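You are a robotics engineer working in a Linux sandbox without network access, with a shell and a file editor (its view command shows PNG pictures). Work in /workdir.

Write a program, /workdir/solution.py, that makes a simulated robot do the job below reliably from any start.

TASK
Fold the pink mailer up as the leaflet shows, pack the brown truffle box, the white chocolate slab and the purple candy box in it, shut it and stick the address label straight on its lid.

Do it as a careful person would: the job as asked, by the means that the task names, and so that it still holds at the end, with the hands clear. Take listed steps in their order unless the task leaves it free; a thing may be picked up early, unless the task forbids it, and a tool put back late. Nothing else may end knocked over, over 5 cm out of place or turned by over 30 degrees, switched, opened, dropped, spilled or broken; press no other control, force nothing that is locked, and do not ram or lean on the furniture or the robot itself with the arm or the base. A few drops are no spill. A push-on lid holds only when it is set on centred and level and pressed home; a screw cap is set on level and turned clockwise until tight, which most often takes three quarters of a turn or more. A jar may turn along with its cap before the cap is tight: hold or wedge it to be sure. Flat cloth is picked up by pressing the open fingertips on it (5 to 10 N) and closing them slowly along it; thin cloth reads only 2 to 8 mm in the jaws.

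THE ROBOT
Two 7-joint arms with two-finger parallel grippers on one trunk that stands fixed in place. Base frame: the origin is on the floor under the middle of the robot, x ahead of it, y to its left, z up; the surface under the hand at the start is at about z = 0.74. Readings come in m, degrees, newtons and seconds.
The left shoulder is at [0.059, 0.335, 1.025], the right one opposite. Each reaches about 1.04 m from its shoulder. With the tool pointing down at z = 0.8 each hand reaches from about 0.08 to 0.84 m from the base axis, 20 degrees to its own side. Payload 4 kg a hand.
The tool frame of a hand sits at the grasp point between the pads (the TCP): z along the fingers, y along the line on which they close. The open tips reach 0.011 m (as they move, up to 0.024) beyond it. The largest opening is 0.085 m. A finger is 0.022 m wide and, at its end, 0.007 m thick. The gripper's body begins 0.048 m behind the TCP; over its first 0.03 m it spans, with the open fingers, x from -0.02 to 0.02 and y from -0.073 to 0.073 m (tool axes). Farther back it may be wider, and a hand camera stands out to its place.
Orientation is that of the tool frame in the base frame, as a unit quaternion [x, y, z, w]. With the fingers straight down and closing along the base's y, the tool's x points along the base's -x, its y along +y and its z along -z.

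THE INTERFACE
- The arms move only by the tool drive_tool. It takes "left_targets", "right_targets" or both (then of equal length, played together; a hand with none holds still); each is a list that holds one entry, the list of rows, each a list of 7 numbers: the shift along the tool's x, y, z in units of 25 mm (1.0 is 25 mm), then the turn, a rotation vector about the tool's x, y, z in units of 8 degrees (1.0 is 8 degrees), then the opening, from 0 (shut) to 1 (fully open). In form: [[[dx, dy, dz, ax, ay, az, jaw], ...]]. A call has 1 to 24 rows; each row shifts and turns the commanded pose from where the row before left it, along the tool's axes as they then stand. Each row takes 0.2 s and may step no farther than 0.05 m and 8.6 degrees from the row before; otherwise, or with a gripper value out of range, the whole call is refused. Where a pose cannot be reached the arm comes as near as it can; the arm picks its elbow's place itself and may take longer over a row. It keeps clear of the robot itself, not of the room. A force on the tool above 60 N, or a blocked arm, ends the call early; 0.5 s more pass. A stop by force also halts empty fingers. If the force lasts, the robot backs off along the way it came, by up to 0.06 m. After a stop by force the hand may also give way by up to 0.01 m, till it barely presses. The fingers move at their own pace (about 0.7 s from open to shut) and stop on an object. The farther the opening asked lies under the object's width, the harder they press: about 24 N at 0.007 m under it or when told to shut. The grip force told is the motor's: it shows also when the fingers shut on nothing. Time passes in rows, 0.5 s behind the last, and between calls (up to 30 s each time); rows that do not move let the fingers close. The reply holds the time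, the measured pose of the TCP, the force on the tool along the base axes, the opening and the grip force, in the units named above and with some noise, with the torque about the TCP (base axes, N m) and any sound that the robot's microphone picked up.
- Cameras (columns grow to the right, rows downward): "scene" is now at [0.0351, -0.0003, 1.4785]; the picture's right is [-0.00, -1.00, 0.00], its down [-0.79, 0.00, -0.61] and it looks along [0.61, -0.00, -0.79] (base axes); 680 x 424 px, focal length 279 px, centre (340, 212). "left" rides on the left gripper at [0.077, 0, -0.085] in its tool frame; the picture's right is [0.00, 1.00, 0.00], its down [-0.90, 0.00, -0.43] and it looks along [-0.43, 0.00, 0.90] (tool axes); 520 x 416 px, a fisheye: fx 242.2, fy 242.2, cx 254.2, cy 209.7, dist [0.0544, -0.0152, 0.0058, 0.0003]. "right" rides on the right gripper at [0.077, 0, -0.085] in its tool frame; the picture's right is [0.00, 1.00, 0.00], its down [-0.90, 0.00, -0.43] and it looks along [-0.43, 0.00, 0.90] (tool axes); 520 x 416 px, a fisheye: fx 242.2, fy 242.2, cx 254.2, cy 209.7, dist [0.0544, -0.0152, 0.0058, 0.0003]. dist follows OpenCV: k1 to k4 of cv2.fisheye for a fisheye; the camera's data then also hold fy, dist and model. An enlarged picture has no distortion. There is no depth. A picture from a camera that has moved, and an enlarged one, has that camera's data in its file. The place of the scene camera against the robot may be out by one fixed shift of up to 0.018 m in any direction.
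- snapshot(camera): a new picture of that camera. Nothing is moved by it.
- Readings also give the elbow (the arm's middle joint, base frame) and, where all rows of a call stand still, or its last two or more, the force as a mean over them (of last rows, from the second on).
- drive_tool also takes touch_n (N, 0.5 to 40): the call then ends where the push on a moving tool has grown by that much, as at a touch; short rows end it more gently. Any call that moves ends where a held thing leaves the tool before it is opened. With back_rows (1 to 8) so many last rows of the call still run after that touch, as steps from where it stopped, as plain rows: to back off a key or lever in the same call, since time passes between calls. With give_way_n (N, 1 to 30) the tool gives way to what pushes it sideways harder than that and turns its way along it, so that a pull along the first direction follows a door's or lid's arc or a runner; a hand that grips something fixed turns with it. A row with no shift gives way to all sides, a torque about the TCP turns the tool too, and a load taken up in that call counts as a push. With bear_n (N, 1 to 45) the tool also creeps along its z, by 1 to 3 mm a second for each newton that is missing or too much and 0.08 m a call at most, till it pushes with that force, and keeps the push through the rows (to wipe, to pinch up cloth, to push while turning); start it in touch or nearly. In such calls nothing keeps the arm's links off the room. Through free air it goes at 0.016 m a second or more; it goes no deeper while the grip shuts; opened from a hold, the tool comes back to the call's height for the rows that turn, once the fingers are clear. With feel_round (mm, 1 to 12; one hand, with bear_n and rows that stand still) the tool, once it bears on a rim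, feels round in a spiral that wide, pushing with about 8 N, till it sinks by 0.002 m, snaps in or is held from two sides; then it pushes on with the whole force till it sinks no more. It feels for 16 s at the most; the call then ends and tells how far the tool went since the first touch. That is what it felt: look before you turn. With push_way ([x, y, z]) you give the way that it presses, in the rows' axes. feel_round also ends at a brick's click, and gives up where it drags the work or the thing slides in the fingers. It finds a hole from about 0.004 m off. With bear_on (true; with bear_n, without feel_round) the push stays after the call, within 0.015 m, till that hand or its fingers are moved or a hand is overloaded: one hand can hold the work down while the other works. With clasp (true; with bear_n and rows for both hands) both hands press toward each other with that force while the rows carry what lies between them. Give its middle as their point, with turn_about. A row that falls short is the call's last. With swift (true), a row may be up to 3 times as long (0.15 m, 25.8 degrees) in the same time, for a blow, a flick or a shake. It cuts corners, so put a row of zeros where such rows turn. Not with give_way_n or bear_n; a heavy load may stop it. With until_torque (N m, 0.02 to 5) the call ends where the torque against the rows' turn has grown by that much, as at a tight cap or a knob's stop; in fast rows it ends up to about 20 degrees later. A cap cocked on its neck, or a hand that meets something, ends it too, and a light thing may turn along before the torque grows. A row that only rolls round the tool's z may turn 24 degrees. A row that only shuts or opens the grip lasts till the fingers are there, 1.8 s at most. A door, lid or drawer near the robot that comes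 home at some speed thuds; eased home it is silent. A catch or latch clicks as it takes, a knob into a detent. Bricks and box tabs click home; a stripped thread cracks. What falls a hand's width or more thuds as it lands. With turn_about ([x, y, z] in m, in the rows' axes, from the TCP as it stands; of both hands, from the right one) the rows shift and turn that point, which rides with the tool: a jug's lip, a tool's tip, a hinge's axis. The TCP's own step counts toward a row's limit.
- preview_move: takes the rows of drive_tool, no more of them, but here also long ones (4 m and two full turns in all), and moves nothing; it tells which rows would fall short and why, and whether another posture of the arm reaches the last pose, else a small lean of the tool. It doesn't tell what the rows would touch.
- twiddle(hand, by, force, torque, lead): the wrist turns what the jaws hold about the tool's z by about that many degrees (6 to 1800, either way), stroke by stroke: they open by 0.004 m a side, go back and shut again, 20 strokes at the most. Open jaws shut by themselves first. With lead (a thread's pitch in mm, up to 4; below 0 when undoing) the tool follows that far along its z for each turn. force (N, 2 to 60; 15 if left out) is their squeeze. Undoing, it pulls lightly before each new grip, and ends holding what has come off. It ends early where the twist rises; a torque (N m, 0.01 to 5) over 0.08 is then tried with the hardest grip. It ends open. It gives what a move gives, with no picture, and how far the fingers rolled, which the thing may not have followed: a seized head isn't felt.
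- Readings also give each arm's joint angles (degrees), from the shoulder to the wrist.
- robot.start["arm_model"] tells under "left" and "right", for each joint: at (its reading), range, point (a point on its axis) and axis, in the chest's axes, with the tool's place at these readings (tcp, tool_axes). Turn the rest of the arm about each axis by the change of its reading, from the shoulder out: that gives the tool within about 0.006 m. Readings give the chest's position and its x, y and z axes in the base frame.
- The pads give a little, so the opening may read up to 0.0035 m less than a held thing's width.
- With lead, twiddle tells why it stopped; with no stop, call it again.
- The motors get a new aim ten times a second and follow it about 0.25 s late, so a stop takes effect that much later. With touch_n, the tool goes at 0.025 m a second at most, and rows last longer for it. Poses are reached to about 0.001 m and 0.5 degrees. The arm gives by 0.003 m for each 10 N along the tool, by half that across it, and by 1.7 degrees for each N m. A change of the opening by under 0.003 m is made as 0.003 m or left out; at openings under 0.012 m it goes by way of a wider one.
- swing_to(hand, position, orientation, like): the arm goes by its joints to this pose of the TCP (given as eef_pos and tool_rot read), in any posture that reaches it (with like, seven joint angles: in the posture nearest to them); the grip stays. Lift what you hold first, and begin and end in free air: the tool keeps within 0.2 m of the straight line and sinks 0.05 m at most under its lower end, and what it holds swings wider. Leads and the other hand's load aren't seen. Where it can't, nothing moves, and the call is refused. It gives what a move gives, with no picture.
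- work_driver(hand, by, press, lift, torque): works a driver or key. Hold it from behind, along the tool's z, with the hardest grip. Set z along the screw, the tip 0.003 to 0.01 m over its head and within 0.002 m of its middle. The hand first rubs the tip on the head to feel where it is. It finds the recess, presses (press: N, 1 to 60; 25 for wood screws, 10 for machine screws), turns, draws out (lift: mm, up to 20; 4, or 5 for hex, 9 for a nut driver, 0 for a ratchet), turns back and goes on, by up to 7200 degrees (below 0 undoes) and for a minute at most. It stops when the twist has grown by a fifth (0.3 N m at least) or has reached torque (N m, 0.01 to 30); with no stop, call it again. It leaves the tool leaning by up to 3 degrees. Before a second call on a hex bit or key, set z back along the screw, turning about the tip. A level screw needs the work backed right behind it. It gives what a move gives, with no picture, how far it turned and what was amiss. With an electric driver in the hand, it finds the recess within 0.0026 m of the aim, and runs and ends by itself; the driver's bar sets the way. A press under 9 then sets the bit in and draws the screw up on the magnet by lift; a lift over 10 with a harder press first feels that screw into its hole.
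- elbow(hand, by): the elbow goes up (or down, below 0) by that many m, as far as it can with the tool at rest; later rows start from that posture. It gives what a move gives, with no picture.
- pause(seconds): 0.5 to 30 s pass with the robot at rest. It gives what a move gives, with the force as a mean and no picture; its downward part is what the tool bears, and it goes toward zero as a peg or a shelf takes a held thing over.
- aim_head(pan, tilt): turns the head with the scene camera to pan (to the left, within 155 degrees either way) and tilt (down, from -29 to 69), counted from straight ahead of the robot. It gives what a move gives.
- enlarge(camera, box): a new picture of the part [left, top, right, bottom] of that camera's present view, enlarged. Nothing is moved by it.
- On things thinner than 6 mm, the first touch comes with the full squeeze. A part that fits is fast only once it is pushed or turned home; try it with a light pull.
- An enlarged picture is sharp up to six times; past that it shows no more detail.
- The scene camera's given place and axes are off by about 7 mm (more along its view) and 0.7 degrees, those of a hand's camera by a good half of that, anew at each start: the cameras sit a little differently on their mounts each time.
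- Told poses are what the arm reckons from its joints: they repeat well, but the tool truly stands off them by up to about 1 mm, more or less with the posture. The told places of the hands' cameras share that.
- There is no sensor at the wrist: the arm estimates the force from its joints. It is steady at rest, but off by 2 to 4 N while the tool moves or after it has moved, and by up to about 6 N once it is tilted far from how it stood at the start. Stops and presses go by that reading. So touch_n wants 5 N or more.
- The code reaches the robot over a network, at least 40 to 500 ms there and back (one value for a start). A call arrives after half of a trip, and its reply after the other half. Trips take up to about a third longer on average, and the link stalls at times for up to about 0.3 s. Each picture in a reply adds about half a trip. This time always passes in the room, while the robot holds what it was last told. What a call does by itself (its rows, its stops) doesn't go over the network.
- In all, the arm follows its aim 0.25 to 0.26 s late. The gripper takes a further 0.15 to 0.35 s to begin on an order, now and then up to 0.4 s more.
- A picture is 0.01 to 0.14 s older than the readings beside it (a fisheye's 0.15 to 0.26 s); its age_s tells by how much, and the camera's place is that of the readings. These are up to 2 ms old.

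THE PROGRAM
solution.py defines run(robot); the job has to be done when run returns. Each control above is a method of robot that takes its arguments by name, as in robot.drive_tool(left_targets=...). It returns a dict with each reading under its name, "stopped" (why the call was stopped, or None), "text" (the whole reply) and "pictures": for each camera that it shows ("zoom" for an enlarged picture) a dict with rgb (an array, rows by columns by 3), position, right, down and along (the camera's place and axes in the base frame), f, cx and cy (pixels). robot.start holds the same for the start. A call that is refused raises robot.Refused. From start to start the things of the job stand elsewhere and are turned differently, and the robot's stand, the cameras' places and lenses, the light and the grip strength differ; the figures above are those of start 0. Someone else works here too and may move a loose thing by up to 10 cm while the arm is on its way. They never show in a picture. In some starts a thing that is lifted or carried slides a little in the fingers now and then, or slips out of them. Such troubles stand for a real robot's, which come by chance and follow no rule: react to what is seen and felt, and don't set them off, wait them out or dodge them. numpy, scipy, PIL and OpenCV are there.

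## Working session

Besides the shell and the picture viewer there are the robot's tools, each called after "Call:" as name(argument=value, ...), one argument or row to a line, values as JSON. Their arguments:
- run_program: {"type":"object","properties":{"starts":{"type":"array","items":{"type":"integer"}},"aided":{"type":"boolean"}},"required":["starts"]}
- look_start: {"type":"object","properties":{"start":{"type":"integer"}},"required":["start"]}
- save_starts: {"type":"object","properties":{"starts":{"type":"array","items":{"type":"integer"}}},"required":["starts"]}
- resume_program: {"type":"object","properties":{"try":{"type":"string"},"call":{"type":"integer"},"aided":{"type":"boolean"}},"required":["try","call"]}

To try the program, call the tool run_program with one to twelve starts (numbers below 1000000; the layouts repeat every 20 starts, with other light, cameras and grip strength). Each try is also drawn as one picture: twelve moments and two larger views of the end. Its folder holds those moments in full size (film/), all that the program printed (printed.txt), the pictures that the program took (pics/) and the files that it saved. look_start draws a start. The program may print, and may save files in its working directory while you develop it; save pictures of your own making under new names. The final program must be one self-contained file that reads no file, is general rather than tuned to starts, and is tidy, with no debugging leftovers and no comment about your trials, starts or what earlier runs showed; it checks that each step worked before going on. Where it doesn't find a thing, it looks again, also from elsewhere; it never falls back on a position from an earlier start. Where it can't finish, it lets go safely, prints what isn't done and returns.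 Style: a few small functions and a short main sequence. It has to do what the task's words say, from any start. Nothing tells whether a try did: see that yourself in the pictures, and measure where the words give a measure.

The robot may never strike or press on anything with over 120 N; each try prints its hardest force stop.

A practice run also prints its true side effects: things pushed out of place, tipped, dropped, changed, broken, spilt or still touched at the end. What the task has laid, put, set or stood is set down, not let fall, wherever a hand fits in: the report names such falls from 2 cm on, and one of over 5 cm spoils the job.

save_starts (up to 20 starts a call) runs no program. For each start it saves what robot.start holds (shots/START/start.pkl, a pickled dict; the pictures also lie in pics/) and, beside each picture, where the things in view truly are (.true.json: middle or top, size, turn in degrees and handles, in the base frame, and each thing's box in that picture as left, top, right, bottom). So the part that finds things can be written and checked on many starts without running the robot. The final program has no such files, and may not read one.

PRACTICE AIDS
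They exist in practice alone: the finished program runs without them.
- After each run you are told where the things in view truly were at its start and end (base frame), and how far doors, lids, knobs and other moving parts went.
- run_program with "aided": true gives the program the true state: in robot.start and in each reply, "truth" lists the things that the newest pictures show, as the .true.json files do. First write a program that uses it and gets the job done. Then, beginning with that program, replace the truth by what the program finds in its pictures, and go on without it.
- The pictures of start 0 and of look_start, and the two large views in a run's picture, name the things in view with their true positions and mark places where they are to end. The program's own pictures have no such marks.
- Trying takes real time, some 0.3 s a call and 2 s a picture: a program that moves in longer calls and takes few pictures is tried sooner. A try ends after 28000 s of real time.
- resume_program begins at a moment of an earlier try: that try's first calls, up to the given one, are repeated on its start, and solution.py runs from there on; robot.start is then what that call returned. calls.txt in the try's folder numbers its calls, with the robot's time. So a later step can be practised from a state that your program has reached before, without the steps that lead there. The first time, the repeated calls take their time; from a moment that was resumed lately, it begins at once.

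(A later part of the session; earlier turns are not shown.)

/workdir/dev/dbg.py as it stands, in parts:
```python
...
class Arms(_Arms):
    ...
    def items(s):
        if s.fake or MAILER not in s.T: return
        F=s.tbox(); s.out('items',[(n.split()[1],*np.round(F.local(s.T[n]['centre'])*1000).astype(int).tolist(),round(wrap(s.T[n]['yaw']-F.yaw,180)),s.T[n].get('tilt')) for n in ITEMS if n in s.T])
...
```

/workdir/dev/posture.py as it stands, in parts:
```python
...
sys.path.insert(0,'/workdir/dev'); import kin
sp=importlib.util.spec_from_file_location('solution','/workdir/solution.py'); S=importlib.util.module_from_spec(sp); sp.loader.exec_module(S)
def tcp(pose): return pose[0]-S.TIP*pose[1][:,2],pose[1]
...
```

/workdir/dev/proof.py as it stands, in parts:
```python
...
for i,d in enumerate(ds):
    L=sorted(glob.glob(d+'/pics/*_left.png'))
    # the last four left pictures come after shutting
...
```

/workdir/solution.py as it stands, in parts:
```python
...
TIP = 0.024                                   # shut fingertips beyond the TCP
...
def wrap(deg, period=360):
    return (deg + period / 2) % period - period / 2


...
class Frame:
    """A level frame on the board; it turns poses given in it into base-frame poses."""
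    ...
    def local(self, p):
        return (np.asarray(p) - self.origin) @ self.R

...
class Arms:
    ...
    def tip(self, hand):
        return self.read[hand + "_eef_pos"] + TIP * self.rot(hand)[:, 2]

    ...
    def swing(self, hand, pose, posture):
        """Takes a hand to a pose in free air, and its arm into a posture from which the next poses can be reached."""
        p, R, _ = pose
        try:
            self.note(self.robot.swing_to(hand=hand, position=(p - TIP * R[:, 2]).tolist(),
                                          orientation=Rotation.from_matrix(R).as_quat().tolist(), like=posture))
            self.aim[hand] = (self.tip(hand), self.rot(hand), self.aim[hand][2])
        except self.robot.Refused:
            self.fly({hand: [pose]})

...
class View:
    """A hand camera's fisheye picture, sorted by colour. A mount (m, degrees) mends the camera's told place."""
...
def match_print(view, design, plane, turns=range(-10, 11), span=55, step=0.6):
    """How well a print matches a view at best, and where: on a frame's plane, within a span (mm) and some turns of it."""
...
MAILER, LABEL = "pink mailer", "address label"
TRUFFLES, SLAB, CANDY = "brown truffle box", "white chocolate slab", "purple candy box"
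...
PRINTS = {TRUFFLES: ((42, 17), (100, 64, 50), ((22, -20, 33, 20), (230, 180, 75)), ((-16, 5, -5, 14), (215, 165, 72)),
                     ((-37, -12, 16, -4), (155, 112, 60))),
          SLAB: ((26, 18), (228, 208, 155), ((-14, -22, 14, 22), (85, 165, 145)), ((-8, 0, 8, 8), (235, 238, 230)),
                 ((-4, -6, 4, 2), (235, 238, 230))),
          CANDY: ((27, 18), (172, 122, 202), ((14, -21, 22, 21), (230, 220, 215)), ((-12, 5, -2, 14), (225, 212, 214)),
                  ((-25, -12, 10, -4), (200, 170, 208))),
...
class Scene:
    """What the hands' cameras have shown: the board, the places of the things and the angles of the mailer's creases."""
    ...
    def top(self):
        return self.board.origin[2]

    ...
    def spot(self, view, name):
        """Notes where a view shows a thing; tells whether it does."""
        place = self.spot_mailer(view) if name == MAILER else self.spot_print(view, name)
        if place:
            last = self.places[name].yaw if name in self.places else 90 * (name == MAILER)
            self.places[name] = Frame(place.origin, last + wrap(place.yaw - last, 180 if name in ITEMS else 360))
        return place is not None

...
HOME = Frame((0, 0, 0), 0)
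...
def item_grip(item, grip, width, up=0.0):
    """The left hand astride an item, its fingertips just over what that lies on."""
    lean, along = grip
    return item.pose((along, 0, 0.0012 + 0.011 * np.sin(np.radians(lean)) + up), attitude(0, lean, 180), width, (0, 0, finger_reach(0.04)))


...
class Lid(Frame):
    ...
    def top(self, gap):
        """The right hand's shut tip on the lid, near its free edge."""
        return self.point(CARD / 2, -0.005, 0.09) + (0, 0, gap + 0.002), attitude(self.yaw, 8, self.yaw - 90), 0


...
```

```bash
cd /workdir && grep -h "left the tool" runs/0[45][0-9]_*/log.txt runs/06[02]_*/log.txt 2>/dev/null | wc -l; grep -H "^items" runs/04[89]_*/log.txt runs/05*/log.txt runs/06[02]_*/log.txt 2>/dev/null | python3 -c "
import sys,ast,collections
big=[];n=0;tilt=[]
for l in sys.stdin:
    f,r=l.split(':items ',1)
    for it in ast.literal_eval(r.strip()):
        n+=1
        if it[5] not in (0,None) and it[5]>20: tilt.append((f.split('/')[1],it))
        if abs(it[1])<60 and abs(it[2])<90 and abs(it[4])>12: big.append((f.split('/')[1],it))
print(n); print('skew',sorted(set(big))); print('tilt',sorted(set(tilt)))
"; ls -d runs/04[89]_* runs/05* runs/06[02]_* | wc -l
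```

```text
52
1263
skew [('051_start40', ('truffle', 6, -44, 12, 31, 0)), ('051_start40', ('truffle', 7, -43, 12, 32, 0))]
tilt [('049_start12', ('candy', 1, 27, 21, -2, 28)), ('049_start12', ('candy', 2, 27, 21, -2, 28)), ('049_start4', ('candy', 6, 35, 23, 0, 37)), ('049_start4', ('candy', 7, 32, 22, 0, 33)), ('049_start4', ('candy', 7, 33, 22, 0, 33)), ('049_start4', ('candy', 7, 35, 23, 0, 38)), ('051_start45', ('chocolate', -32, 134, 8, 3, 180)), ('051_start45', ('chocolate', -32, 135, 8, 3, 180)), ('051_start45', ('chocolate', -20, 133, 8, 0, 180)), ('051_start49', ('chocolate', -25, 126, 8, 6, 180)), ('051_start49', ('chocolate', -25, 127, 8, 6, 180)), ('051_start49', ('chocolate', -20, 128, 8, 5, 180))]
80
```

```bash
cd /workdir && cat > dev/gripcheck.py <<'E'
import glob,json,sys
from PIL import Image
exec(open('/workdir/solution.py').read())
def load(p):
    d=json.load(open(p[:-3]+'json')); d={k:np.array(v) if isinstance(v,list) else v for k,v in d.items()}; d['rgb']=np.array(Image.open(p).convert('RGB')); return d
for d in sorted(glob.glob('/workdir/runs/06[34]_start*')):
    L=sorted(glob.glob(d+'/pics/*_left.png'))
    out=[]
    for p in L[11:19]:
        pic=load(p); v=View(pic,np.zeros(6))
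        C=np.stack([pic[k] for k in('right','down','along')],1); T=np.array([[0,1,0],[-.9026,0,-.4305],[-.4305,0,.9026]]).T
        R=C@T.T; tip=pic['position']-R@(0.077,0,-0.085)+TIP*R[:,2]
        if not(0.885<tip[2]<0.91 and abs(np.degrees(np.arccos(-R[2,2]))-5)<1.5): continue
        q,Rg,_=item_grip(HOME,(14,0),0); top=Frame((0,0,0),0); top.R=R@Rg.T; top.origin=tip+top.R@((0,0,0.019)-q)
        s,seen=match_print(v,PRINTS[TRUFFLES],top,(-2,0,2,178,180,182),75)
        nxt=load(L[L.index(p)+1]); v2=View(nxt,np.zeros(6)); sc=Scene(None); sc.places[MAILER]=Frame((nxt['position'][0]+.12,nxt['position'][1],.748),0)
        ok=sc.spot(v2,TRUFFLES)
        print(d[-4:],p[-12:-9],'score %.2f'%s,np.round(top.local(seen.origin)[:2]*1000,1),'| next',ok and (np.round((sc.places[TRUFFLES].origin-nxt['position'])[:2]*1000),round(wrap(sc.places[TRUFFLES].yaw-np.degrees(np.arctan2(-nxt['right'][0],nxt['right'][1])),180))))
        break
E
python3 dev/gripcheck.py
```

```text
1001 153 score 0.69 [0.6 0.6] | next (array([120., -57.]), 1)
1010 153 score 0.75 [-3.8 -5.9] | next (array([122., -59.]), -3)
1011 150 score 0.84 [4.2 1.2] | next (array([124., -58.]), 0)
1012 152 score 0.84 [-0.  -0.6] | next (array([125., -52.]), 0)
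1013 152 score 0.79 [1.2 6. ] | next (array([129., -46.]), -2)
1014 151 score 0.74 [1.8 0. ] | next (array([121., -55.]), 2)
1015 150 score 0.85 [-7.2 -0. ] | next (array([122., -51.]), 1)
1016 150 score 0.81 [-1.2  1.2] | next (array([120., -52.]), -1)
1017 151 score 0.67 [ 9.1 -3.3] | next (array([116., -60.]), 2)
1018 150 score 0.87 [-11.5   1.4] | next (array([118., -52.]), -3)
1019 151 score 0.69 [9.  1.5] | next (array([126., -57.]), -1)
1020 150 score 0.85 [0.6 2.4] | next (array([121., -52.]), -3)
1021 152 score 0.72 [-0.5 -4.2] | next (array([116., -60.]), 1)
1022 150 score 0.89 [ 4.2 -1.8] | next (array([122., -57.]), -1)
1023 150 score 0.83 [0.6 0.6] | next (array([116., -55.]), -1)
1024 149 score 0.71 [-4.8 -1.8] | next (array([121., -56.]), -4)
1025 149 score 0.80 [10.7  3.4] | next (array([124., -53.]), 0)
1026 152 score 0.62 [-18.6  -1.2] | next (array([131., -53.]), 15)
1027 152 score 0.70 [ 5.4 -0.4] | next (array([124., -57.]), -2)
1028 149 score 0.79 [ 4.2 -3. ] | next (array([122., -58.]), -2)
1029 150 score 0.77 [-8.4  0.6] | next (array([118., -51.]), 0)
```

```bash
cd /workdir && cmp solution.py runs/064_start1029/solution.py && cmp solution.py runs/063_start1010/solution.py && echo "solution.py is the tested file"; grep -n "open(\|pickle\|truth\|^import\|^from\|print(" solution.py | grep -v "_print(\|footprint("; grep -n -i "trial\|earlier\|debug\|todo\|start [0-9]" solution.py
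```

```text
solution.py is the tested file
1:import re
3:import cv2
4:import numpy as np
5:from scipy.optimize import least_squares
6:from scipy.spatial.transform import Rotation
1443:        print(f"Stopped: {trouble}. Not done: {', '.join(what for what, _ in steps)}.")
```

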